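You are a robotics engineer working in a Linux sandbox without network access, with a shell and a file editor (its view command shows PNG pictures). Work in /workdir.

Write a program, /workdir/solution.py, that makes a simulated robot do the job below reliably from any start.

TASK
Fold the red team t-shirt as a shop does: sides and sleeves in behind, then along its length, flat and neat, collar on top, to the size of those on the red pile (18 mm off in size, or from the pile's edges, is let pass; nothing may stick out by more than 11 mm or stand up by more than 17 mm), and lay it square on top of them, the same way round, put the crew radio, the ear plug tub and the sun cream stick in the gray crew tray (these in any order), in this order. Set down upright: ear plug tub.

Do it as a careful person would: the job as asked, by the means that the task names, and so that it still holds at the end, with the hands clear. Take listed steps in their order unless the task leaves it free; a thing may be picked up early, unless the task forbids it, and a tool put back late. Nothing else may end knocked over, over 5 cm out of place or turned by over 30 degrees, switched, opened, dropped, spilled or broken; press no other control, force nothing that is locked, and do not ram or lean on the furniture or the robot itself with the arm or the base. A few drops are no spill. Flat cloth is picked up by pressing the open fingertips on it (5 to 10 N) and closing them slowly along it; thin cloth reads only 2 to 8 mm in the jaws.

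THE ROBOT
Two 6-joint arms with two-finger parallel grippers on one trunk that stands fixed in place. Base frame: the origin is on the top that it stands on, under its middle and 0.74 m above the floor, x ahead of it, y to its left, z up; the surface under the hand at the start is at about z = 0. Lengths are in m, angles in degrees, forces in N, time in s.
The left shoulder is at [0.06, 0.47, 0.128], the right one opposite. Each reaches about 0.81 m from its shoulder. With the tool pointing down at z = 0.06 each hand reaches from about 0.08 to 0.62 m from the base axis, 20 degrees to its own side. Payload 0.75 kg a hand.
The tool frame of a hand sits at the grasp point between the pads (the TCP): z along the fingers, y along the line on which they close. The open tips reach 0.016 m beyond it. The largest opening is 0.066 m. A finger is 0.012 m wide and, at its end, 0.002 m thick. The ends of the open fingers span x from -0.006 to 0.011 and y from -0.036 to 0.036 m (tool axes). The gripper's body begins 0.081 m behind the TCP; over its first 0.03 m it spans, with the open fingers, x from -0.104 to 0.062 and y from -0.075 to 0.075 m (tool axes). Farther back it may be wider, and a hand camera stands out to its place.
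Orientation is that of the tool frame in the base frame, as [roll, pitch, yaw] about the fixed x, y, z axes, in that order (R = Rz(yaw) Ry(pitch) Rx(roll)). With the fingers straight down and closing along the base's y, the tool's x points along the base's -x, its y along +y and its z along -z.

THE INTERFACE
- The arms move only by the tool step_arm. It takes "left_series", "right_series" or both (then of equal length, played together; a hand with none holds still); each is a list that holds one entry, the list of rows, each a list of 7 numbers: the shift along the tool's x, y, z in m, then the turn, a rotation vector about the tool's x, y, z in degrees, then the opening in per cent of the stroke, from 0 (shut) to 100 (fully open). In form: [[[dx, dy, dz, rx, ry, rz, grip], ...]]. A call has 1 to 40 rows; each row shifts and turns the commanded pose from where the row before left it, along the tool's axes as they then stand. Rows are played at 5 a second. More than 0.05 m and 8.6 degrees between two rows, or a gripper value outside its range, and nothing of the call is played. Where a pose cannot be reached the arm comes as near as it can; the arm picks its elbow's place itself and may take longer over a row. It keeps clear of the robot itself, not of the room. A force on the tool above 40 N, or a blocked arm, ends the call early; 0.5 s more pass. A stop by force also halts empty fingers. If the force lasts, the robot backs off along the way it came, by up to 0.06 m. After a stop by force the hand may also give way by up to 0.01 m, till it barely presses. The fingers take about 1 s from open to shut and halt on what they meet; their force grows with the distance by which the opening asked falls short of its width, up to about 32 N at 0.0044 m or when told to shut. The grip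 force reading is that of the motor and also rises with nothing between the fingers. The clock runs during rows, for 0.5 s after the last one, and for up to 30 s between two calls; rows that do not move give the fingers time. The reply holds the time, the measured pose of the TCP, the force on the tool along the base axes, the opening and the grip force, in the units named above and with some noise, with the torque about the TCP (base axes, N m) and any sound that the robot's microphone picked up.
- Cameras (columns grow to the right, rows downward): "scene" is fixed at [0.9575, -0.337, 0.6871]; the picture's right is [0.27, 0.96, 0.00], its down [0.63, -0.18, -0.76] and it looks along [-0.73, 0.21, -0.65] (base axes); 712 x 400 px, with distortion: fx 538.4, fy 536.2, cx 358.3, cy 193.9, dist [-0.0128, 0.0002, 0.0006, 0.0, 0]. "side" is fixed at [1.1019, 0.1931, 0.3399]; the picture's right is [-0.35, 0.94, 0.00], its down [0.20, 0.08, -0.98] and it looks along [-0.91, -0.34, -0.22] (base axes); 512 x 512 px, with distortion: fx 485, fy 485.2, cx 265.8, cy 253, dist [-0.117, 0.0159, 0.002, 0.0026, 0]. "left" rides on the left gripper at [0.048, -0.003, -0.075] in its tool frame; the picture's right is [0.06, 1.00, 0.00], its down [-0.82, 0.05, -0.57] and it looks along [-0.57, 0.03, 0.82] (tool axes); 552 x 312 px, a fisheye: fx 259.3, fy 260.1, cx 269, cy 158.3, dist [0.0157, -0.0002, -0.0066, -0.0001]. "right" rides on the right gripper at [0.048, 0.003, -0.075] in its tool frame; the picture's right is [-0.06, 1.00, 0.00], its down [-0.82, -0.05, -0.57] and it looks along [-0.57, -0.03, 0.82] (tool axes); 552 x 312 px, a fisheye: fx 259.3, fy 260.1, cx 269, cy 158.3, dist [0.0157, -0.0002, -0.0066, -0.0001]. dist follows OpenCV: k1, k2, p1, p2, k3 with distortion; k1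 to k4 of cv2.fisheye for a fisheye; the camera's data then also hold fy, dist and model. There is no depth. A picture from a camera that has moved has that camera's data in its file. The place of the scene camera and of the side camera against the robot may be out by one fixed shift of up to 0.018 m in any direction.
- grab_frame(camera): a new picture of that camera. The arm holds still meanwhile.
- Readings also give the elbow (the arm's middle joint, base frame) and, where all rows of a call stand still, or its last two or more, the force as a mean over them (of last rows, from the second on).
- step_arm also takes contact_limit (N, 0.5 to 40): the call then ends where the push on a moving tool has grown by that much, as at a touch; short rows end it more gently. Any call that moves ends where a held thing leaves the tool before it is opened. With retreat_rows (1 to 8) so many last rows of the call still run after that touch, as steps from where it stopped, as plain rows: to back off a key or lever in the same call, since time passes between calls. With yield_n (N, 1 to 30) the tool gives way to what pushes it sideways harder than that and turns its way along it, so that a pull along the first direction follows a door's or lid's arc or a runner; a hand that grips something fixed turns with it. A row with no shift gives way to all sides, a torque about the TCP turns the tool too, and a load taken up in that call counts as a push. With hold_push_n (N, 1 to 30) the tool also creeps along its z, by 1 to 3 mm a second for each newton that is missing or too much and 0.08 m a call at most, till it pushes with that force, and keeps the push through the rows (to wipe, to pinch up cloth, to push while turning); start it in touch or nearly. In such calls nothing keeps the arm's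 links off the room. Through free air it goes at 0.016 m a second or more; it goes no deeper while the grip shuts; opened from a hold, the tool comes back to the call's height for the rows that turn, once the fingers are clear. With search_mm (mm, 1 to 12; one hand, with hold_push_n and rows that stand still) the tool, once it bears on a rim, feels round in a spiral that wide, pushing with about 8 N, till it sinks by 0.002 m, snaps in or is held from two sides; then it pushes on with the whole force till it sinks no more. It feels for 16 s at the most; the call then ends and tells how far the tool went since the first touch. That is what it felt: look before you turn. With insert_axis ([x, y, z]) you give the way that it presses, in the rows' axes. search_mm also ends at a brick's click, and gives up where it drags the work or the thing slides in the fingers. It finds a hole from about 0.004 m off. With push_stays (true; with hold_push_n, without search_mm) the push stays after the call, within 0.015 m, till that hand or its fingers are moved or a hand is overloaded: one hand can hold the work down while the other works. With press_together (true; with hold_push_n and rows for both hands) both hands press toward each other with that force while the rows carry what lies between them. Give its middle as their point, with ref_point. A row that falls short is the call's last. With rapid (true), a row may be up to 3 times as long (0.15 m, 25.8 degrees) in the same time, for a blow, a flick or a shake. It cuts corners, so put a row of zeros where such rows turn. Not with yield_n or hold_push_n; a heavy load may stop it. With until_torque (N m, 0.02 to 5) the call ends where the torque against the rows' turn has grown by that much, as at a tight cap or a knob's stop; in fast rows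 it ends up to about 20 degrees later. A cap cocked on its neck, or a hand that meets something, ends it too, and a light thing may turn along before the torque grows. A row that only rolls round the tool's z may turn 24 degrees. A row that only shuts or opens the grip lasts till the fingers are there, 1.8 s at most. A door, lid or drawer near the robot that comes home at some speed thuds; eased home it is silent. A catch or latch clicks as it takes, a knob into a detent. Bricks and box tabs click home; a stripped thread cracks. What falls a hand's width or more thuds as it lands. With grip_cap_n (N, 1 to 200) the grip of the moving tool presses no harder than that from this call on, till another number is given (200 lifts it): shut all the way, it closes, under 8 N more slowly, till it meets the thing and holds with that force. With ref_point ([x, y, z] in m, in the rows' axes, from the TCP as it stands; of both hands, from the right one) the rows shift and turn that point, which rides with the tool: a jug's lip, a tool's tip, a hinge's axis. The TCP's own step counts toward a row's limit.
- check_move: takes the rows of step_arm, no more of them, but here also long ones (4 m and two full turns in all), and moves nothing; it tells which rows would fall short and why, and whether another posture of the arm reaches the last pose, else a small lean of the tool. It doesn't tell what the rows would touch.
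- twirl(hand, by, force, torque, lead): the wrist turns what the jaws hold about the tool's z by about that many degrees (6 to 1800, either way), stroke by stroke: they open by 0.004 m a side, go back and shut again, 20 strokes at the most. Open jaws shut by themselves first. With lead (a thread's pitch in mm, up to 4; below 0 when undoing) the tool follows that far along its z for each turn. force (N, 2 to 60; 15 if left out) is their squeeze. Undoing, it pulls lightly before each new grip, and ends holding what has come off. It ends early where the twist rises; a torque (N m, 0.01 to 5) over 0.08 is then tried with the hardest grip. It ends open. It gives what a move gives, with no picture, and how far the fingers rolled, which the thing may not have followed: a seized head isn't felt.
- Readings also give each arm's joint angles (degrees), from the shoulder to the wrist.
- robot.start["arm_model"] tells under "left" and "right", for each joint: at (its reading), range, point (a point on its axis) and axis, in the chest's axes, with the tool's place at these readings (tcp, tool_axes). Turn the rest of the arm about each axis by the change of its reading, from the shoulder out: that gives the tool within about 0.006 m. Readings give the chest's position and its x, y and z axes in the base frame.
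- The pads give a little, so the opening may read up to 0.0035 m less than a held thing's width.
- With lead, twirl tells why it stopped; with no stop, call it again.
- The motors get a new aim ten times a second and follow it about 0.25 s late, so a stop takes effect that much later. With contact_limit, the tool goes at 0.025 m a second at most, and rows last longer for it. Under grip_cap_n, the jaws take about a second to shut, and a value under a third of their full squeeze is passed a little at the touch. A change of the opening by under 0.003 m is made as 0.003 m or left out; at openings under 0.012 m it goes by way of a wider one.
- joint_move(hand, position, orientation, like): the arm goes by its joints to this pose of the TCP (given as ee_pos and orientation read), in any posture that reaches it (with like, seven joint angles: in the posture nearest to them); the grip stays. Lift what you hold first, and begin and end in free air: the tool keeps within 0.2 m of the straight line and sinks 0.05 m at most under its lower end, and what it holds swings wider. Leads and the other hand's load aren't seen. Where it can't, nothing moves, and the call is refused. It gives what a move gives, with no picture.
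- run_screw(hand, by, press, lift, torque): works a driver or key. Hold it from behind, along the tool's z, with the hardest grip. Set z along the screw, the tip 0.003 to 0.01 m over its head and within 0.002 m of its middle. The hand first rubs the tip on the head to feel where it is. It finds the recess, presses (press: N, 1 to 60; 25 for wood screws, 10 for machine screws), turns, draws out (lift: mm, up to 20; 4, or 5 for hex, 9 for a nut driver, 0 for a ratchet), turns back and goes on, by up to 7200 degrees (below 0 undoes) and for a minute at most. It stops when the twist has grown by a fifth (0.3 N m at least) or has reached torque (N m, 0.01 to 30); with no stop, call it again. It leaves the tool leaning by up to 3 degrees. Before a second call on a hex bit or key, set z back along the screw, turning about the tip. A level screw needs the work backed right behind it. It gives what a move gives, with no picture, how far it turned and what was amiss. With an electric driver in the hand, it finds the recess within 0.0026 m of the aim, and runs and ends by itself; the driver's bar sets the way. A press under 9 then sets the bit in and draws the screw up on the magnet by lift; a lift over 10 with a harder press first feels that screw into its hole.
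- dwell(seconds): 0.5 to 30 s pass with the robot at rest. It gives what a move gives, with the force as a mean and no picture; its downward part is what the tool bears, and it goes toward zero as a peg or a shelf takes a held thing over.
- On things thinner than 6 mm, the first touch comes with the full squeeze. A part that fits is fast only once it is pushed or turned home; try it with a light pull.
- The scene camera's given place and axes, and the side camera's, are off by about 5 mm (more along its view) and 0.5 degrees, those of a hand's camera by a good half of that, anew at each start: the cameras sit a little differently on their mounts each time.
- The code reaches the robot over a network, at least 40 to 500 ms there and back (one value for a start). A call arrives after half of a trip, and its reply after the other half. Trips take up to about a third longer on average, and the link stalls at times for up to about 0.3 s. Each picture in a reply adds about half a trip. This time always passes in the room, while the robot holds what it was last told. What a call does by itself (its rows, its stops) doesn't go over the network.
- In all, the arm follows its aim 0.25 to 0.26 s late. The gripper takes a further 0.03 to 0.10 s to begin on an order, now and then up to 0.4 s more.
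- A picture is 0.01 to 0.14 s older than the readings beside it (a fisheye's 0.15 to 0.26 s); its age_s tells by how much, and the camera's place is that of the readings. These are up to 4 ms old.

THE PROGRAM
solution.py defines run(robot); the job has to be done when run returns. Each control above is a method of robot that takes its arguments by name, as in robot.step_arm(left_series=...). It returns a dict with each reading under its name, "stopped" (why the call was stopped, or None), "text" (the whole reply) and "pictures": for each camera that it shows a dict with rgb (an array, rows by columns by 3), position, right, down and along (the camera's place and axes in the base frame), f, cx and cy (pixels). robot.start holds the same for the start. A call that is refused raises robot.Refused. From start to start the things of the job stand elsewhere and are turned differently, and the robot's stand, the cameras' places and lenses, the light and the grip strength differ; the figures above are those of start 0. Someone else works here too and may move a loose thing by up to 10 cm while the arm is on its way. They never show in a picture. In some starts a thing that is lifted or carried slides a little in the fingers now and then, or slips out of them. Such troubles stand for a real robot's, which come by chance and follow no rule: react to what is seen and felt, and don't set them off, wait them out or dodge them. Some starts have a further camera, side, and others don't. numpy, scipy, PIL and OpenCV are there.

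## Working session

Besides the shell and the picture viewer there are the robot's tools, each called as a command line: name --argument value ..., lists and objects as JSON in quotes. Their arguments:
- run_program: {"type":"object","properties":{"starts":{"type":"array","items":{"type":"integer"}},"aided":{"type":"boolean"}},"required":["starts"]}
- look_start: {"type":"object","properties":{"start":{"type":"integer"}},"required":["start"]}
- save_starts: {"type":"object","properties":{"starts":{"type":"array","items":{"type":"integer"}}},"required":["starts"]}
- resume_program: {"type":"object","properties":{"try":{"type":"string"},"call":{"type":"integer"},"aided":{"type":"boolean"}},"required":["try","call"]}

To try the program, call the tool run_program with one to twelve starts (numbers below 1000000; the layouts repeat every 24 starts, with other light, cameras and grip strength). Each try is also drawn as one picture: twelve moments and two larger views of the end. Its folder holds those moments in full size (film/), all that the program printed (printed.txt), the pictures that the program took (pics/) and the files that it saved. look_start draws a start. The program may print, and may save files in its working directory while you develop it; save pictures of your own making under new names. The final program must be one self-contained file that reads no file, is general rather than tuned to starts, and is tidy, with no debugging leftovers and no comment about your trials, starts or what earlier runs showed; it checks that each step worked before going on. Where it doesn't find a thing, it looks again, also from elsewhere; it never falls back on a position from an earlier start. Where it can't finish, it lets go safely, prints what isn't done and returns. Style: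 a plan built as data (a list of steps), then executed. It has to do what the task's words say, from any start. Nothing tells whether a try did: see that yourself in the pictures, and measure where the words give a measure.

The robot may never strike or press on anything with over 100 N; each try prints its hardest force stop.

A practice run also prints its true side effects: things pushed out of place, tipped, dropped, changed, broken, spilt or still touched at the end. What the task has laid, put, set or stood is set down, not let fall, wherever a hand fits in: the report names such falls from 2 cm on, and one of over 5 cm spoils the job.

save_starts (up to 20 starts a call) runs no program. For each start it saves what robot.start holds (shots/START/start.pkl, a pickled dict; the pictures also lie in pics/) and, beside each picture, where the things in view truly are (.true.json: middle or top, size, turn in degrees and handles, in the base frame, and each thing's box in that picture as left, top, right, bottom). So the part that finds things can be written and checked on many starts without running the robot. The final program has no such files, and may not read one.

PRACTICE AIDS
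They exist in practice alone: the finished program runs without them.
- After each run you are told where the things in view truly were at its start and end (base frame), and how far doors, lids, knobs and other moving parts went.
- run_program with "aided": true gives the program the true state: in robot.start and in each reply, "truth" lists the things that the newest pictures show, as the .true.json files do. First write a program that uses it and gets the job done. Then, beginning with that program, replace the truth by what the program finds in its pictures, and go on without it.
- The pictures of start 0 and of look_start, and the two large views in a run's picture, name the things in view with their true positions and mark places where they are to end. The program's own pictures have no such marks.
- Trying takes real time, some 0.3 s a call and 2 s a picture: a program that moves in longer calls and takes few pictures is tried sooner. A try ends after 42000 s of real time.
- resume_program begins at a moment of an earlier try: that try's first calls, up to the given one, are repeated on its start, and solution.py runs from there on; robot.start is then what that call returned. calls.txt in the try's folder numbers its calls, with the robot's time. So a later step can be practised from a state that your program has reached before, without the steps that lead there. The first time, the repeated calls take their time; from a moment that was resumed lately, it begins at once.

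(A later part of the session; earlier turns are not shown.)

```bash
cd /workdir; cat src/20_arm.py src/30_vision.py
```

```text
# ---------------------------------------------------------------- arms

UPPER_ARM, ELBOW_OFFSET, FOREARM, HAND = 0.306, 11.31, 0.300, 0.200
TIP = 0.016                     # fingertips beyond the TCP
STROKE = 0.066
WRIST_REACH = 0.594             # from the shoulder, short of a stretched arm
BASE_CLEARANCE = 0.18           # of the gripper's body from the shoulder's axis
ROW_TIME, ROW_SHIFT, ROW_TURN, ROWS_PER_CALL = 0.2, 0.049, 8.4, 40
TRAVEL = 0.22                   # speed through free air

# Where a hand is to be: the point between the fingertips, the tool's axes, the opening.
Pose = namedtuple("Pose", "tip axes opening", defaults=(None, None, None))
Stop = namedtuple("Stop", "reason rows_left")


class Arm:
    """One arm: its kinematics, the errors of its readings, and the sag and friction of its joints."""

    # Joint offsets (degrees), shift of the base, shift and turn of the camera on its mount.
    ERROR_SPREAD = np.array([0.7, 0.4, 0.5, 2, 2, 4, 0.005, 0.002, 0.002, 0.002, 0.002, 0.002, 0.3, 0.3, 0.3])

    def __init__(self, name):
        self.name = name
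        self.side = 1 if name == "left" else -1
        self.shoulder = np.array([0.06, 0.47 * self.side, 0.128])
        self.rest_pose = Pose(np.array([0.24, 0.36 * self.side, 0.24]), tool_axes(), STROKE)
        self.errors = np.zeros(len(self.ERROR_SPREAD))
        self.aim = None             # the TCP pose that the robot was last told
        self.aim_guessed = True
        self.pose = None            # the true pose that this aim is meant to give
        self.trend = np.zeros(6)    # the way in which each joint last moved, -1 to 1

    def forward(self, q):
        """TCP and tool axes for joint angles in degrees."""
        waist = turn(UP * q[0])
        forearm = waist @ turn([0, q[1] + q[2], 0])
        axes = forearm @ turn(UP * q[3]) @ turn([0, q[4], 0]) @ turn(UP * q[5])
        upper = waist @ turn([0, q[1] + ELBOW_OFFSET, 0])
        return self.shoulder + UPPER_ARM * upper[:, 2] + FOREARM * forearm[:, 2] + HAND * axes[:, 2], axes

    def inverse(self, tcp, axes):
        wrist = tcp - HAND * axes[:, 2] - self.shoulder
        bend = np.arccos(np.clip((wrist @ wrist - UPPER_ARM ** 2 - FOREARM ** 2) / (2 * UPPER_ARM * FOREARM), -1, 1))
        upper = (np.arctan2(np.hypot(*wrist[:2]), wrist[2])
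                 - np.arctan2(FOREARM * np.sin(bend), UPPER_ARM + FOREARM * np.cos(bend)))
        waist, upper, bend = np.degrees([np.arctan2(wrist[1], wrist[0]), upper, bend])
        m = (turn(UP * waist) @ turn([0, upper + bend, 0])).T @ axes
        wrist_angles = np.arctan2(m[1, 2], m[0, 2]), np.arccos(np.clip(m[2, 2], -1, 1)), np.arctan2(m[2, 1], -m[2, 0])
        return np.array([waist, upper - ELBOW_OFFSET, bend + ELBOW_OFFSET, *np.degrees(wrist_angles)])

    def read(self, reply):
        """TCP and tool axes as the motors tell them."""
        return (np.array(reply[self.name + "_ee_pos"]),
                Rotation.from_euler("xyz", reply[self.name + "_orientation"], degrees=True).as_matrix())

    def true_tcp(self, q, errors=None):
        errors = self.errors if errors is None else errors
        tcp, axes = self.forward(q + errors[:6])
        return tcp + errors[6:9], axes

    def true_pose(self, reply):
        tcp, axes = self.true_tcp(self.inverse(*self.read(reply)))
        return Pose(tcp + TIP * axes[:, 2], axes, reply[self.name + "_width"])

    def joints_for(self, pose):
        return self.inverse(pose.tip - TIP * pose.axes[:, 2] - self.errors[6:9], pose.axes) - self.errors[:6]

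    def stretch(self, tip, axes):
        return np.linalg.norm(tip - (TIP + HAND) * axes[:, 2] - self.errors[6:9] - self.shoulder)

    def reaches(self, pose):
        """Whether a pose near the table is within the arm's stretch and clear of its base."""
        body = pose.tip - 0.1 * pose.axes[:, 2] - self.shoulder
        return self.stretch(pose.tip, pose.axes) < WRIST_REACH and np.hypot(*body[:2]) > BASE_CLEARANCE

    def within_reach(self, pose):
        """The pose, tilted about the fingertips just as far as it takes to reach it."""
        axes, outward = pose.axes, unit(pose.tip - self.shoulder)
        for _ in range(360):
            if self.stretch(pose.tip, axes) <= WRIST_REACH:
                return pose._replace(axes=axes)
            axes = turn(0.25 * unit(np.cross(axes[:, 2], outward))) @ axes
        raise Failed(f"the {self.name} hand cannot reach {np.round(pose.tip, 2)}")

    def lean_to_reach(self, tip, yaw):
        """The least lean with which the fingertips get to tip, or else come nearest."""
        return min(range(46), key=lambda lean: max(self.stretch(tip, tool_axes(yaw, lean)), WRIST_REACH - 0.008))

    def aim_for(self, q):
        """The TCP pose to command so that the joints come to rest at q despite sag and friction."""
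        upper, forearm = np.sin(np.radians([q[1] + ELBOW_OFFSET, q[1] + q[2]]))
        direction = self.forward(q)[1][:, 2]
        ahead, aside = direction @ heading(q[0]), direction @ heading(q[0] + 90)
        sag = np.array([0, 0.16 + 0.8 * upper + 0.63 * forearm + 0.18 * ahead, 0.28 * forearm + 0.2 * ahead,
                        -0.45 * aside * forearm, 0, 0])
        friction = np.array([0.07, 0.12 + 0.5 * abs(sag[1]), 0.28 + 0.3 * abs(sag[2]), 0.13, 0.18, 0.14])
        return self.forward(q - sag + friction * self.trend)

    def row_to(self, pose):
        """The step_arm row that leads to pose; the arm's state is carried on to it."""
        q = self.joints_for(pose)
        self.trend = np.clip(self.trend + (q - self.joints_for(self.pose)) / 0.1, -1, 1)
        tcp, axes = self.aim_for(q)
        shift, rotation = self.aim[1].T @ (tcp - self.aim[0]), turn_of(self.aim[1].T @ axes)
        shift *= min(1.0, ROW_SHIFT / (np.linalg.norm(shift) + 1e-12))
        rotation *= min(1.0, ROW_TURN / (np.linalg.norm(rotation) + 1e-12))
        self.aim, self.pose = (self.aim[0] + self.aim[1] @ shift, self.aim[1] @ turn(rotation)), pose
        return [float(value) for value in (*shift, *rotation, np.clip(100 * pose.opening / STROKE, 0, 100))]


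def between(a, b, share):
    return Pose(a.tip + share * (b.tip - a.tip), a.axes @ turn(share * turn_of(a.axes.T @ b.axes)), b.opening)


class Rig:
    """The robot, moved by true fingertip poses in the base frame."""

    def __init__(self, robot):
        self.robot = robot
        self.reply = robot.start
        self.arms = {name: Arm(name) for name in HANDS}
        self.scene_errors = np.zeros(6)
        for arm in self.arms.values():
            self.resume_from_reading(arm)

    def resume_from_reading(self, arm):
        opening = arm.pose.opening if arm.pose else self.width(arm.name)
        arm.trend, arm.pose = np.zeros(6), arm.true_pose(self.reply)._replace(opening=opening)
        arm.aim, arm.aim_guessed = arm.aim_for(arm.inverse(*arm.read(self.reply))), True

    def where(self, hand):
        return self.arms[hand].true_pose(self.reply)

    def width(self, hand):
        return self.reply[hand + "_width"]

    def jump(self, hand, pose):
        """Go through free air by the joints, which also makes the commanded pose known exactly."""
        arm = self.arms[hand]
        joints = arm.joints_for(pose)
        tcp, axes = arm.forward(joints)
        angles = Rotation.from_matrix(axes).as_euler("xyz", degrees=True)
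        try:
            self.reply = self.robot.joint_move(hand=hand, position=tcp.tolist(), orientation=angles.tolist(),
                                               like=np.insert(joints, 2, 0).tolist())
        except self.robot.Refused:
            return self.move({hand: [pose._replace(opening=None)]}, speed=TRAVEL)
        arm.aim, arm.aim_guessed, arm.trend = (tcp, axes), False, np.zeros(6)
        arm.pose = pose._replace(opening=arm.pose.opening)
        if self.reply["stopped"]:
            self.resume_from_reading(arm)
            raise Failed(f"the {hand} arm was stopped: {self.reply['stopped']}")

    def route(self, ways, speed=0.15, turn_speed=35.0, rest=0, start=None):
        """One pose a row for each hand, straight from way point to way point, the hands in step.

        What a way point leaves out stays as it was.
        """
        rows = {hand: [start[hand][-1] if start else self.arms[hand].pose] for hand in ways}
        for points in zip(*ways.values()):
            legs = {hand: (rows[hand][-1], Pose(*(old if new is None else new
                                                  for old, new in zip(rows[hand][-1], point))))
                    for hand, point in zip(ways, points)}
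            seconds = max(max(np.linalg.norm(b.tip - a.tip) / speed,
                              np.linalg.norm(turn_of(a.axes.T @ b.axes)) / turn_speed) for a, b in legs.values())
            count = max(1, int(np.ceil(seconds / ROW_TIME - 0.01)))
            for hand, (a, b) in legs.items():
                rows[hand] += [between(a, b, (i + 1) / count) for i in range(count)]
        return {hand: (start[hand] if start else []) + poses[1:] + poses[-1:] * rest for hand, poses in rows.items()}

    def play(self, rows, **options):
        """Play one pose a row. Returns the Stop if the robot ends early."""
        rows = {hand: [self.arms[hand].within_reach(pose) for pose in poses] for hand, poses in rows.items()}
        for first in range(0, len(next(iter(rows.values()))), ROWS_PER_CALL):
            series = {hand + "_series": [[self.arms[hand].row_to(pose) for pose in poses[first:first + ROWS_PER_CALL]]]
                      for hand, poses in rows.items()}
            self.reply = self.robot.step_arm(**series, **options)
            reason = self.reply["stopped"] or ("out of reach" if "out of reach" in self.reply["text"] else None)
            if reason:
                for hand in rows:
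                    self.resume_from_reading(self.arms[hand])
                row = re.search(r"row (\d+)", reason)
                played = first + max(1, int(row[1]) - 1 if row else 0)
                return Stop(reason, {hand: poses[played:] for hand, poses in rows.items()})
        return None

    def run(self, rows, **options):
        stop = self.play(rows, **options)
        if stop:
            raise Failed(f"the move ended early: {stop.reason}")

    def move(self, ways, **pace):
        self.run(self.route(ways, **pace))

    def park(self, hands=HANDS):
        self.move({hand: [self.arms[hand].rest_pose] for hand in hands}, speed=TRAVEL)
        for hand in hands:
            if self.arms[hand].aim_guessed:
                self.jump(hand, self.arms[hand].rest_pose)

    def look(self, camera):
        picture = self.robot.grab_frame(camera=camera)["pictures"][camera]
        return View(self, camera, picture)


# ---------------------------------------------------------------- pictures

Colour = namedtuple("Colour", "hue hue_spread saturation value dark_channel contrast")
RED = Colour(-3, 13, (0.36, 1), (0.15, 2), 1, 1.25)
ORANGE = Colour(18, 7, (0.5, 1), (0.25, 2), 2, 1.7)
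YELLOW = Colour(49, 10, (0.45, 1), (0.3, 2), 2, 1.3)
BLUE = Colour(225, 25, (0.33, 1), (0.16, 2), 0, 1.7)
GRAY = Colour(222, 45, (0.04, 0.25), (0.22, 0.8), 1, 1.15)


class View:
    """A picture with its camera, whose place is corrected by what is known of the errors."""

    def __init__(self, rig, camera, picture):
        self.rig, self.camera, self.picture = rig, camera, picture
        rgb = cv2.GaussianBlur(picture["rgb"].astype(np.float32), (0, 0), 0.8)
        self.rgb = rgb / np.median(rgb[rgb.min(-1) >= np.percentile(rgb.min(-1), 85)], 0)   # the table is white
        self.hsv = cv2.cvtColor(self.rgb, cv2.COLOR_RGB2HSV)
        self.given = (np.asarray(picture["position"], float),
                      np.column_stack([picture["right"], picture["down"], picture["along"]]))
        if camera in HANDS:
            arm = rig.arms[camera]
            tcp, axes = arm.read(rig.reply)
            self.joints = arm.inverse(tcp, axes)
            self.given = axes.T @ (self.given[0] - tcp), axes.T @ self.given[1]
        self.focal = np.array([picture["f"], picture.get("fy", picture["f"])])
        self.centre = np.array([picture["cx"], picture["cy"]])
        self.lens = np.asarray(picture.get("dist", np.zeros(5)), float)
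        self.fisheye = picture.get("model") == "fisheye"

    def place(self, errors=None):
        """The camera's true position and axes."""
        position, axes = self.given
        if self.camera not in HANDS:
            errors = self.rig.scene_errors if errors is None else errors
            return position + errors[:3], axes @ turn(errors[3:])
        arm = self.rig.arms[self.camera]
        errors = arm.errors if errors is None else errors
        tcp, tool = arm.true_tcp(self.joints, errors)
        return tcp + tool @ (position + errors[9:12]), tool @ turn(errors[12:15]) @ axes

    def rays(self, pixels):
        """Unit rays through pixels, in the camera's axes."""
        flat = (np.asarray(pixels, float).reshape(-1, 2) - self.centre) / self.focal
        if not len(flat):
            return np.zeros((0, 3))
        if not self.fisheye:
            flat = cv2.undistortPoints(flat[:, None], np.eye(3), self.lens)[:, 0]
            return unit(np.c_[flat, np.ones(len(flat))])
        angle = radius = np.linalg.norm(flat, axis=1)
        for _ in range(6):
            angle = radius / np.polyval([*self.lens[3::-1], 1], angle ** 2)
        return np.c_[unit(flat) * np.sin(angle)[:, None], np.cos(angle)]

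    def pixels(self, points):
        """Pixels of points in the base frame; far outside the picture for those behind the camera."""
        position, axes = self.place()
        own = (np.asarray(points, float) - position) @ axes
        angle = np.arctan2(np.linalg.norm(own[..., :2], axis=-1), own[..., 2])[..., None]
        if self.fisheye:
            flat = unit(own[..., :2]) * angle * np.polyval([*self.lens[3::-1], 1], angle ** 2)
        else:
            k1, k2, p1, p2, k3 = self.lens
            a, b = np.moveaxis(own[..., :2] / np.maximum(own[..., 2:], 1e-3), -1, 0)
            r2 = a * a + b * b
            gain = np.polyval([k3, k2, k1, 1], r2)
            flat = np.stack([a * gain + 2 * p1 * a * b + p2 * (r2 + 2 * a * a),
                             b * gain + 2 * p2 * a * b + p1 * (r2 + 2 * b * b)], -1)
        return np.where(angle < (1.3 if self.fisheye else 0.85), flat * self.focal + self.centre, -1e4)

    def on_level(self, rays, z, errors=None):
        """Where rays meet the level z."""
        position, axes = self.place(errors)
        rays = rays @ axes.T
        return position[:2] + rays[:, :2] * ((z - position[2]) / np.minimum(rays[:, 2], -0.02))[:, None]

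    def sample(self, image, points):
        """Values of an image of this view at points of the base frame; 0 outside it."""
        pixels = self.pixels(points).astype(np.float32)
        return cv2.remap(image.astype(np.float32), pixels[..., 0], pixels[..., 1], cv2.INTER_LINEAR)

    def pale(self):
        return (self.hsv[..., 1] < 0.2) & (self.hsv[..., 2] > 0.45)

    def mask(self, colour):
        """Where the picture has this colour, with what the colour encloses."""
        hue, saturation, value = np.moveaxis(self.hsv, -1, 0)
        inside = np.abs((hue - colour.hue + 180) % 360 - 180) < colour.hue_spread
        for level, (low, high) in ((saturation, colour.saturation), (value, colour.value)):
            inside &= (low <= level) & (level <= high)
        return ndimage.binary_fill_holes(ndimage.binary_opening(inside))

    def edge(self, colour):
        """Pixels, to a fraction, where a colour ends against something paler, and their outward ways."""
        mask = self.mask(colour)
        contours = cv2.findContours(mask.astype(np.uint8), cv2.RETR_EXTERNAL, cv2.CHAIN_APPROX_NONE)[0]
        pixels = np.vstack([np.zeros((0, 2), int)] + [c[:, 0] for c in contours if len(c) > 30])
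        slope = np.gradient(cv2.GaussianBlur(mask.astype(np.float32), (0, 0), 2.0))
        outward = -unit(np.stack(slope[::-1], -1)[pixels[:, 1], pixels[:, 0]])
        steps = np.arange(-5, 6.01, 0.25)
        across = pixels[:, None] + steps[:, None] * outward[:, None]
        light = ndimage.map_coordinates(self.rgb[..., colour.dark_channel], [across[..., 1], across[..., 0]], order=1)
        inside, outside = light[:, :8], light[:, -10:]
        clear = ((outside.mean(1) > np.maximum(0.33, colour.contrast * inside.mean(1))) & (inside.min(1) > 0)
                 & (outside.min(1) > 0.8 * outside.mean(1)))
        rise = np.gradient(light, axis=1)
        rise = np.maximum(rise - 0.5 * rise.max(1, keepdims=True), 0)
        return (pixels + outward * ((rise * steps).sum(1) / (rise.sum(1) + 1e-9))[:, None])[clear], outward[clear]


def look_from(rig, poses):
    """Bring the hands to these poses and take a picture with each."""
    rig.move({hand: [pose] for hand, pose in poses.items()}, speed=TRAVEL, rest=2)
    return [rig.look(hand) for hand in poses]


# ---------------------------------------------------------------- outlines
# An outline has one row for each corner, clockwise as seen from above:
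# its place, and the lowest and highest level at which the thing is that wide.

Fit = namedtuple("Fit", "values misfit seen")


def prism(corners, low, high):
    return np.c_[corners, np.broadcast_to([low, high], (len(corners), 2))]


def placed(outline, frame):
    return np.c_[frame.to_table(outline[:, :2]), outline[:, 2:]]


def match_outline(views, colour, outline, yaws, taken=()):
    """The rough place of a large thing and how well it matches there, 1 at best.

    It is not sought inside the outlines that other things have taken.
    """
    step, corner, half = 0.005, np.array([-0.5, -1.2]), 110
    x, y = np.meshgrid(corner[0] + step * np.arange(360), corner[1] + step * np.arange(480), indexing="ij")
    grid = np.stack([x, y, np.full_like(x, outline[:, 3].mean())], -1)
    evidence = np.clip(sum(view.sample(np.where(view.mask(colour), 1, -1 * view.pale()), grid) for view in views), -1, 1)

    def filled(image, cells, value):
        return cv2.fillPoly(image, [np.round(cells[:, ::-1]).astype(np.int32)], value)

    for other in taken:
        filled(evidence, (other[:, :2] - corner) / step, -1)
    matches = []
    for yaw in yaws:
        inside = filled(np.zeros((2 * half, 2 * half), np.float32), placed(outline, Frame(0, 0, yaw))[:, :2] / step + half, 1)
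        template = 2 * inside - cv2.dilate(inside, np.ones((9, 9), np.uint8))
        scores = cv2.matchTemplate(evidence, template, cv2.TM_CCORR) / np.abs(template).sum()
        cell = np.array(np.unravel_index(scores.argmax(), scores.shape))
        matches.append((Frame(*(corner + step * (cell + half)), yaw), scores.max()))
    return max(matches, key=lambda match: match[1])


def fit_outline(views, colour, outline_for, start, spread):
    """Fit the values of outline_for to where the colour ends in the views.

    Also gives the median misfit in mm and the share of the outline that is seen where it should be.
    """
    level, edges = outline_for(start)[:, 2:].mean(), []
    for view in views:
        pixels, outward = view.edge(colour)
        rays = view.rays(pixels)
        points = view.on_level(rays, level)
        outward = unit(view.on_level(view.rays(pixels + outward), level) - points)
        keep = rays @ view.place()[1][2] < -0.5
        edges.append((view, rays[keep], points[keep], outward[keep]))

    def normals(outline):
        return unit(np.roll(outline, -1, 0) - outline)[:, 1::-1] * [-1, 1]

    def pairs_at(values):
        outline = outline_for(values)
        levels = np.minimum(outline, np.roll(outline, -1, 0))[:, 2:]
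        sides, crossings = [], []
        for view, rays, points, outward in edges:
            distances = side_distances(points, outline[:, :2]) + (outward @ normals(outline[:, :2]).T < 0.7)
            keep, side = distances.min(1) < 0.035, distances.argmin(1)
            sides.append(side[keep])
            crossings.append(np.stack([view.on_level(rays[keep], z) for z in levels[side[keep]].T], 1))
        return np.concatenate(sides), np.concatenate(crossings)

    def residuals_for(values):
        side, crossings = pairs_at(values)

        def residuals(values):
            corners = outline_for(values)[:, :2]
            return 1000 * ((crossings - corners[side, None]) * normals(corners)[side, None]).sum(-1).min(1)
        return residuals

    values, misfit = robust_fit(residuals_for, start, spread, [20, 20, 14, 10, 7, 5, 4, 3, 2, 2, 1.5, 1.5])
    close = pairs_at(values)[1][np.abs(misfit) < 4].reshape(-1, 2)
    if len(close) < 20:
        return Fit(values, np.inf, 0.0)
    gaps = np.linalg.norm(points_along(outline_for(values)[:, :2])[:, None] - close, axis=-1).min(1)
    return Fit(values, np.median(np.abs(misfit)), np.mean(gaps < 0.006))


def fit_place(views, colour, outline, guess):
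    """Fit a rigid outline. The fit's values are its frame."""
    fit = fit_outline(views, colour, lambda values: placed(outline, Frame(*values)), astuple(guess), [0.03, 0.03, 20])
    return fit._replace(values=Frame(*fit.values))
```

```bash
cd /workdir; cat src/40_calibrate.py src/50_fold.py
```

```text
# ---------------------------------------------------------------- the shirt as it lies

# One half of the shirt's pattern: u from the collar's tips to the hem, v across.
HALF_PATTERN = np.array([(0.0175, 0), (0.0155, 0.0241), (0.0088, 0.0469), (0, 0.0573), (0.0125, 0.0705),
                         (0.0503, 0.1688), (0.1198, 0.2854), (0.2239, 0.2199), (0.2067, 0.182), (0.5036, 0.182)])
SHIRT_LENGTH, BODY_HALF_WIDTH = HALF_PATTERN[-1]
SLEEVE_HALF_WIDTH = HALF_PATTERN[:, 1].max()
SHOULDER_U = 0.025
CLOTH_Z = 0.003
FOLD_HEIGHT = 0.016


@dataclass
class Shirt:
    """The shirt on a level, with its frame between the collar's tips.

    edges holds for each side that is folded in (1 left, -1 right) how far its fold lies
    from the frame's axis at the shoulder, half way down and at the far end.
    """
    frame: Frame
    length: float = SHIRT_LENGTH
    edges: dict = field(default_factory=dict)
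    skew: float = 0.0
    level: float = 0.0

    def stations(self):
        return np.linspace(SHOULDER_U, self.length, 3)

    def edge(self, side, u):
        return np.interp(u, self.stations(), self.edges[side])

    def own_outline(self):
        doubled = self.length < 0.75 * SHIRT_LENGTH
        halves = []
        for side in (1, -1):
            half = prism(HALF_PATTERN, CLOTH_Z, CLOTH_Z)
            if side in self.edges:
                top = FOLD_HEIGHT * (2 if doubled else 1) - 0.006
                half = np.vstack([half[:5], prism(np.c_[self.stations(), self.edges[side]], 0.006, top)])
            half[-1, 0] = self.length + side * self.skew
            halves.append(half * [1, side, 1, 1] + [0, 0, self.level, self.level])
        return np.vstack([halves[0], halves[1][:0:-1]])

    def outline(self):
        return placed(self.own_outline(), self.frame)

    def values(self):
        return np.concatenate([astuple(self.frame), [self.length, self.skew], *self.edges.values()])

    def with_values(self, values):
        return replace(self, frame=Frame(*values[:3]), length=values[3], skew=values[4],
                       edges=dict(zip(self.edges, values[5:].reshape(-1, 3))))

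    def centred(self):
        """The same shirt with its axis midway between two side folds."""
        if len(self.edges) < 2:
            return self
        line = np.polyfit(self.stations(), (self.edges[1] - self.edges[-1]) / 2, 1)
        frame = Frame(*self.frame.at(0, line[1])[:2], self.frame.yaw + np.degrees(line[0]))
        edges = {side: edge - side * np.polyval(line, self.stations()) for side, edge in self.edges.items()}
        return replace(self, frame=frame, edges=edges, skew=self.skew + line[0] * self.edges[1][-1])


def fit_shirt(views, guess):
    """Fit the place and the folds of a shirt. The fit's values are that shirt."""
    spread = [0.02, 0.02, 4, 0.02, 0.004] + [0.008] * 3 * len(guess.edges)
    fit = fit_outline(views, RED, lambda values: guess.with_values(values).outline(), guess.values(), spread)
    return fit._replace(values=guess.with_values(fit.values).centred())


def find_shirt(job, expected):
    """Look at the shirt from both sides, and from elsewhere if need be, and note how it lies."""
    rig, views = job.rig, []
    for shift, height, yaw in ((0, 0.22, 90), (-0.08, 0.26, 50), (0.06, 0.18, 100)):
        poses = {}
        for hand, arm in rig.arms.items():
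            v = 0.06 + (expected.edges[arm.side][1] if arm.side in expected.edges else BODY_HALF_WIDTH)
            poses[hand] = Pose(expected.frame.at(expected.length / 2 + shift, arm.side * v, height),
                               tool_axes(expected.frame.yaw - arm.side * yaw, 8), STROKE)
        views += look_from(rig, poses)
        fit = fit_shirt(views, expected)
        if fit.seen < 0.6:
            yaws = expected.frame.yaw + np.arange(-20, 21, 4)
            frame, _ = match_outline(views, RED, expected.own_outline(), yaws, [placed(PILE_OUTLINE, job.pile)])
            fit = fit_shirt(views, replace(expected, frame=frame))
        if fit.seen >= 0.6:
            job.shirt = fit.values
            return job.shirt
    raise Failed("the shirt does not have the outline that it should have")


# ---------------------------------------------------------------- calibration on the open shirt

# Looks for the left hand, mirrored for the right: u, v, height, yaw, lean, roll.
SEARCH_LOOKS = [(0.20, 0.18, 0.24, -20, -10, 0), (0.34, 0.24, 0.26, -60, -5, 0), (0.20, 0.36, 0.28, 0, -10, 0)]
CALIBRATION_LOOKS = [(0.10, 0.14, 0.22, 0, -15, 0), (0.16, 0.20, 0.13, 35, 0, 0), (0.05, 0.06, 0.08, 0, 0, 0),
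                     (0.16, 0.16, 0.12, -40, 0, 22), (0.26, 0.20, 0.17, -85, 0, 0), (0.36, 0.22, 0.10, -110, 10, 0),
                     (0.38, 0.16, 0.09, -20, 15, -20), (0.30, 0.14, 0.18, 10, 5, 0)]


def look_with_each_hand(rig, frame, looks):
    views = []
    for hand, arm in rig.arms.items():
        for u, v, z, yaw, lean, roll in looks:
            axes = tool_axes(frame.yaw + yaw * arm.side, lean, roll * arm.side)
            views += look_from(rig, {hand: Pose(frame.at(u, v * arm.side, z), axes, STROKE)})
        rig.park([hand])
    return views


def calibrate(rig, views, rough):
    """Fit the open shirt's frame and the errors of both arms and the scene camera to the shirt's outline."""
    count, pattern = len(Arm.ERROR_SPREAD), Shirt(rough).own_outline()[:, :2]
    share = {"left": slice(3, 3 + count), "right": slice(3 + count, 3 + 2 * count), "scene": slice(3 + 2 * count, None)}
    edges = [(view, view.rays(view.edge(RED)[0][::4])) for view in views]

    def residuals_for(x):
        pairs = []
        for view, rays in edges:
            errors = x[share[view.camera]]
            distances = side_distances(Frame(*x[:3]).to_own(view.on_level(rays, CLOTH_Z, errors)), pattern)
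            keep = (distances.min(1) < 0.04) & (rays @ view.place(errors)[1][2] < -0.35)
            pairs.append((view, rays[keep], distances.argmin(1)[keep]))

        def residuals(x):
            corners = np.c_[Frame(*x[:3]).to_table(pattern), np.full(len(pattern), CLOTH_Z)]
            out = []
            for view, rays, side in pairs:
                position, axes = view.place(x[share[view.camera]])
                planes = unit(np.cross(corners - position, np.roll(corners, -1, 0) - position)) @ axes
                out.append((rays * planes[side]).sum(1) * view.focal[0])
            return np.concatenate(out)
        return residuals

    spread = np.r_[0.05, 0.05, 5, Arm.ERROR_SPREAD, Arm.ERROR_SPREAD, [0.012] * 3, [0.5] * 3]
    start = np.r_[astuple(rough), np.zeros(len(spread) - 3)]
    x, misfit = robust_fit(residuals_for, start, spread, [16, 16, 12, 8, 8, 6, 4, 4, 3, 2, 2, 1.5, 1, 1, 0.7, 0.7, 0.7])
    if len(misfit) < 400 or np.median(np.abs(misfit)) > 0.5:
        return None
    rig.scene_errors = x[share["scene"]]
    for arm in rig.arms.values():
        joints = arm.joints_for(arm.pose)
        arm.errors = x[share[arm.name]]
        tcp, axes = arm.true_tcp(joints)
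        arm.pose = Pose(tcp + TIP * axes[:, 2], axes, arm.pose.opening)
    return Frame(*x[:3])


def find_open_shirt(job):
    rig, base = job.rig, Frame(0, 0, 0)
    for hand, arm in rig.arms.items():
        rig.jump(hand, arm.rest_pose)
    for look in SEARCH_LOOKS:
        views = [rig.look("scene")] + look_with_each_hand(rig, base, [look])
        rough, score = match_outline(views, RED, Shirt(base).own_outline(), range(-30, 31, 3))
        frame = score > 0.5 and calibrate(rig, views + look_with_each_hand(rig, rough, CALIBRATION_LOOKS), rough)
        if frame:
            job.shirt = Shirt(frame)
            return
    raise Failed("no open shirt is to be seen")


# ---------------------------------------------------------------- folding

FOLDED_LENGTH = 0.256
FOLD_LINE = np.array([0.105, 0.097])            # from the shirt's axis, at the shoulder and at the hem
FOLDED_EDGE = np.array([0.107, 0.101, 0.100])   # where that side then ends: at the shoulder, half way, at the hem
COLLAR_X = 0.07                 # as near as the hands can work beside the trunk
AXIS_Y = {-1: -0.016, 1: 0.03}  # after each side fold, so that both hands reach the next grips
LAYING_DRAG = np.array([0.025, 0.045])          # keeps the body taut, off the flap, while that is laid
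CREEP = 0.016                   # how far a fold ends beyond the fingertips that laid it
CLOTH_IN_JAWS = 0.002


def in_turn(points):
    """Way points that name both hands' poses, as one way for each hand."""
    return {hand: [point[hand] for point in points] for hand in points[0]}


def closing(pose):
    """Rows that shut the fingers slowly. The hand stirs a little, so that no row waits for the fingers."""
    rows = [pose._replace(opening=opening) for opening in np.arange(pose.opening - 0.007, 0.0125, -0.007)]
    return rows + [rows[-1]._replace(opening=0, tip=rows[-1].tip + 0.0002 * (-1) ** i * UP) for i in range(4)]


def work_cloth(rig, rows):
    """Play rows, and tell whether these hands then have cloth.

    One layer that escapes the jaws stops the robot; it goes on as long as they hold more.
    """
    while True:
        stop = rig.play(rows)
        held = all(rig.width(hand) >= CLOTH_IN_JAWS for hand in rows)
        if stop and "left the tool" not in stop.reason:
            raise Failed(f"the move ended early: {stop.reason}")
        if not stop or not held:
            return held
        rows = stop.rows_left


def carry(rig, way, **pace):
    if not work_cloth(rig, rig.route(in_turn(way), **pace)):
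        raise Failed("the shirt has slipped out of the fingers")


def check_unmoved(job, views):
    """Look for the shirt anew if these views have it elsewhere than it was."""
    before = job.shirt
    frame, _ = match_outline(views + [job.rig.look("scene")], RED, before.own_outline(), [before.frame.yaw],
                             [placed(PILE_OUTLINE, job.pile)])
    if np.abs(before.frame.to_own(frame.at(0, 0))).max() > 0.018:
        if np.abs(find_shirt(job, replace(before, frame=frame)).outline() - before.outline()).max() > 0.018:
            raise Moved("the shirt keeps being moved")
        job.shirt = before


def pinch(job, grips, opening):
    """Press the open fingertips on the cloth and close them slowly along it, harder if that brings up nothing."""
    rig = job.rig
    check_unmoved(job, look_from(rig, {hand: Pose(grip.tip + 0.10 * UP, grip.axes, STROKE) for hand, grip in grips.items()}))
    for depth in (0.006, 0.010, 0.015):
        rig.move({hand: [Pose(grip.tip + 0.022 * UP, grip.axes, opening)] for hand, grip in grips.items()}, speed=0.2, rest=1)
        rows = rig.route({hand: [Pose(grip.tip - depth * UP, grip.axes)] for hand, grip in grips.items()}, speed=0.05, rest=1)
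        rows = {hand: poses + closing(poses[-1]) for hand, poses in rows.items()}
        rows = rig.route({hand: [Pose(grip.tip + 0.008 * UP)] for hand, grip in grips.items()}, speed=0.05, rest=1, start=rows)
        if work_cloth(rig, rows):
            return
        grips = {hand: grip for hand, grip in grips.items() if rig.width(hand) < CLOTH_IN_JAWS}
    raise Failed("the cloth does not come up between the fingers")


def leave_fold(rig, outward):
    """Let go of a fold that has been laid down, away from the cloth."""
    rig.move({hand: [Pose(arm.pose.tip + away * outward + rise * UP, None, opening)
                     for away, rise, opening in ((0.004, 0, 0.019), (0.012, 0, 0.026), (0.022, 0.006, None),
                                                 (0.03, 0.03, None), (0.025, 0.12, None))]
              for hand, arm in rig.arms.items()}, speed=0.12)
    rig.park()


def draw_near(job):
    """Slide the open shirt toward the robot under the fingertips, to leave room for the pile beyond it."""
    rig = job.rig
    for _ in range(3):
        frame = job.shirt.frame
        goal = Frame(min(frame.x, COLLAR_X), np.clip(frame.y, 0, 0.1), np.clip(frame.yaw, -2, 2))
        if np.all(np.abs(np.subtract(astuple(frame), astuple(goal))) < [0.015, 0.012, 3]):
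            return
        way = [{hand: Pose(place.at(0.12, 0.12 * arm.side, z), tool_axes(place.yaw), STROKE) for hand, arm in rig.arms.items()}
               for place, z in ((frame, 0.1), (frame, 0.02), (frame, -0.003), (goal, -0.003), (goal, 0.02), (goal, 0.1))]
        rig.move(in_turn(way[:2]), speed=TRAVEL)
        rig.move(in_turn(way[2:5]), speed=0.06)
        rig.move(in_turn(way[5:]), speed=TRAVEL)
        find_shirt(job, Shirt(goal))
    raise Failed("the shirt does not slide")


def fold_side(job, side):
    """Lift the fold line at shoulder and hem till side and sleeve hang, then lay the line outward over them."""
    if not job.shirt.edges:
        draw_near(job)
    rig, shirt, frame = job.rig, job.shirt, job.shirt.frame
    shoulder_u, hem_u = 0.055, SHIRT_LENGTH - 0.039
    line = FOLD_LINE + (np.clip((FOLDED_EDGE - shirt.edges[-side])[::2], -0.008, 0.008) if shirt.edges else 0)
    flap = [SLEEVE_HALF_WIDTH, BODY_HALF_WIDTH] - line
    drag = max(side * (AXIS_Y[side] - frame.y) - CREEP, *LAYING_DRAG)
    height, travel = flap + [0.012, 0.035], flap + [0.022, 0.06]
    hands = HANDS[::-side]      # at the shoulder, at the hem
    spots = [frame.at(u, side * v, CLOTH_Z) for u, v in zip((shoulder_u, hem_u), line)]
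    leans = [rig.arms[hand].lean_to_reach(spot, frame.yaw) for hand, spot in zip(hands, spots)]

    def taut(inward, z, slack, roll):
        """Both hands, with the fold line stretched between them."""
        v = side * (line - inward)
        run = np.sqrt((hem_u - shoulder_u + 0.003 - 0.6 * slack) ** 2 - (v[1] - v[0]) ** 2 - (z[1] - z[0]) ** 2)
        tilt, yaw = np.degrees(np.arctan2([z[0] - z[1], v[1] - v[0]], run)) + [0, frame.yaw]
        return {hands[0]: Pose(frame.at(hem_u + slack - run, v[0], z[0]), tool_axes(yaw, leans[0] - tilt)),
                hands[1]: Pose(frame.at(hem_u + slack, v[1], z[1]), tool_axes(yaw, leans[1] - tilt / 2, -side * roll))}

    pinch(job, {hand: Pose(spot, tool_axes(frame.yaw, lean)) for hand, spot, lean in zip(hands, spots, leans)}, 0.04)
    up = [taut((travel - LAYING_DRAG) * share ** 1.6, 0.011 + (height - 0.011) * share, 0.005 * share, 30 * share)
          for share in (0.2, 0.45, 0.72, 1)]
    down = [taut(travel * (1 - out) - LAYING_DRAG, height + (0.013 - height) * sunk, 0.005 * (1 - out), 30 * min(1, 2.4 - 2 * out))
            for out, sunk in ((0.12, 0.14), (0.4, 0.62), (0.6, 0.76), (0.8, 0.88), (1, 1))]
    carry(rig, up, speed=0.17, rest=1)
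    carry(rig, down + [taut(-drag, np.full(2, 0.013), 0, 12)], speed=0.15)
    leave_fold(rig, heading(frame.yaw + side * 90))
    find_shirt(job, replace(shirt, frame=frame.shifted(0, side * (drag + CREEP)), edges={**shirt.edges, side: FOLDED_EDGE}))


# The stroke that gathers the lower half under the upper one: the fold's way along the shirt, and its height.
GATHERING_STROKE = [(-0.025, 0.04), (-0.07, 0.09), (-0.135, 0.118), (-0.235, 0.125), (-0.14, 0.118), (-0.065, 0.08),
                    (-0.028, 0.035), (-0.017, 0.02)]


def across(rig, shirt, frame, along, z, spread=0.0):
    """Both hands on a line across the shirt, each near its side and closing along the shirt."""
    return {hand: Pose(frame.at(along, arm.side * (shirt.edge(arm.side, FOLDED_LENGTH) - 0.02 + spread), z),
                       tool_axes(frame.yaw - 90 * arm.side, 33)) for hand, arm in rig.arms.items()}


def fold_length(job):
    """Lift the shirt across its middle, draw the lower half in behind the upper one and lay the fold down again."""
    rig, shirt, frame = job.rig, job.shirt, job.shirt.frame
    pinch(job, across(rig, shirt, frame, FOLDED_LENGTH, CLOTH_Z), 0.05)
    carry(rig, [across(rig, shirt, frame, FOLDED_LENGTH + along, z, 0.002) for along, z in GATHERING_STROKE], speed=0.17)
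    leave_fold(rig, heading(frame.yaw))
    edges = {side: shirt.edge(side, np.linspace(SHOULDER_U, FOLDED_LENGTH, 3)) + 0.002 for side in shirt.edges}
    find_shirt(job, Shirt(frame.shifted(0.01), FOLDED_LENGTH - 0.01, edges))
```

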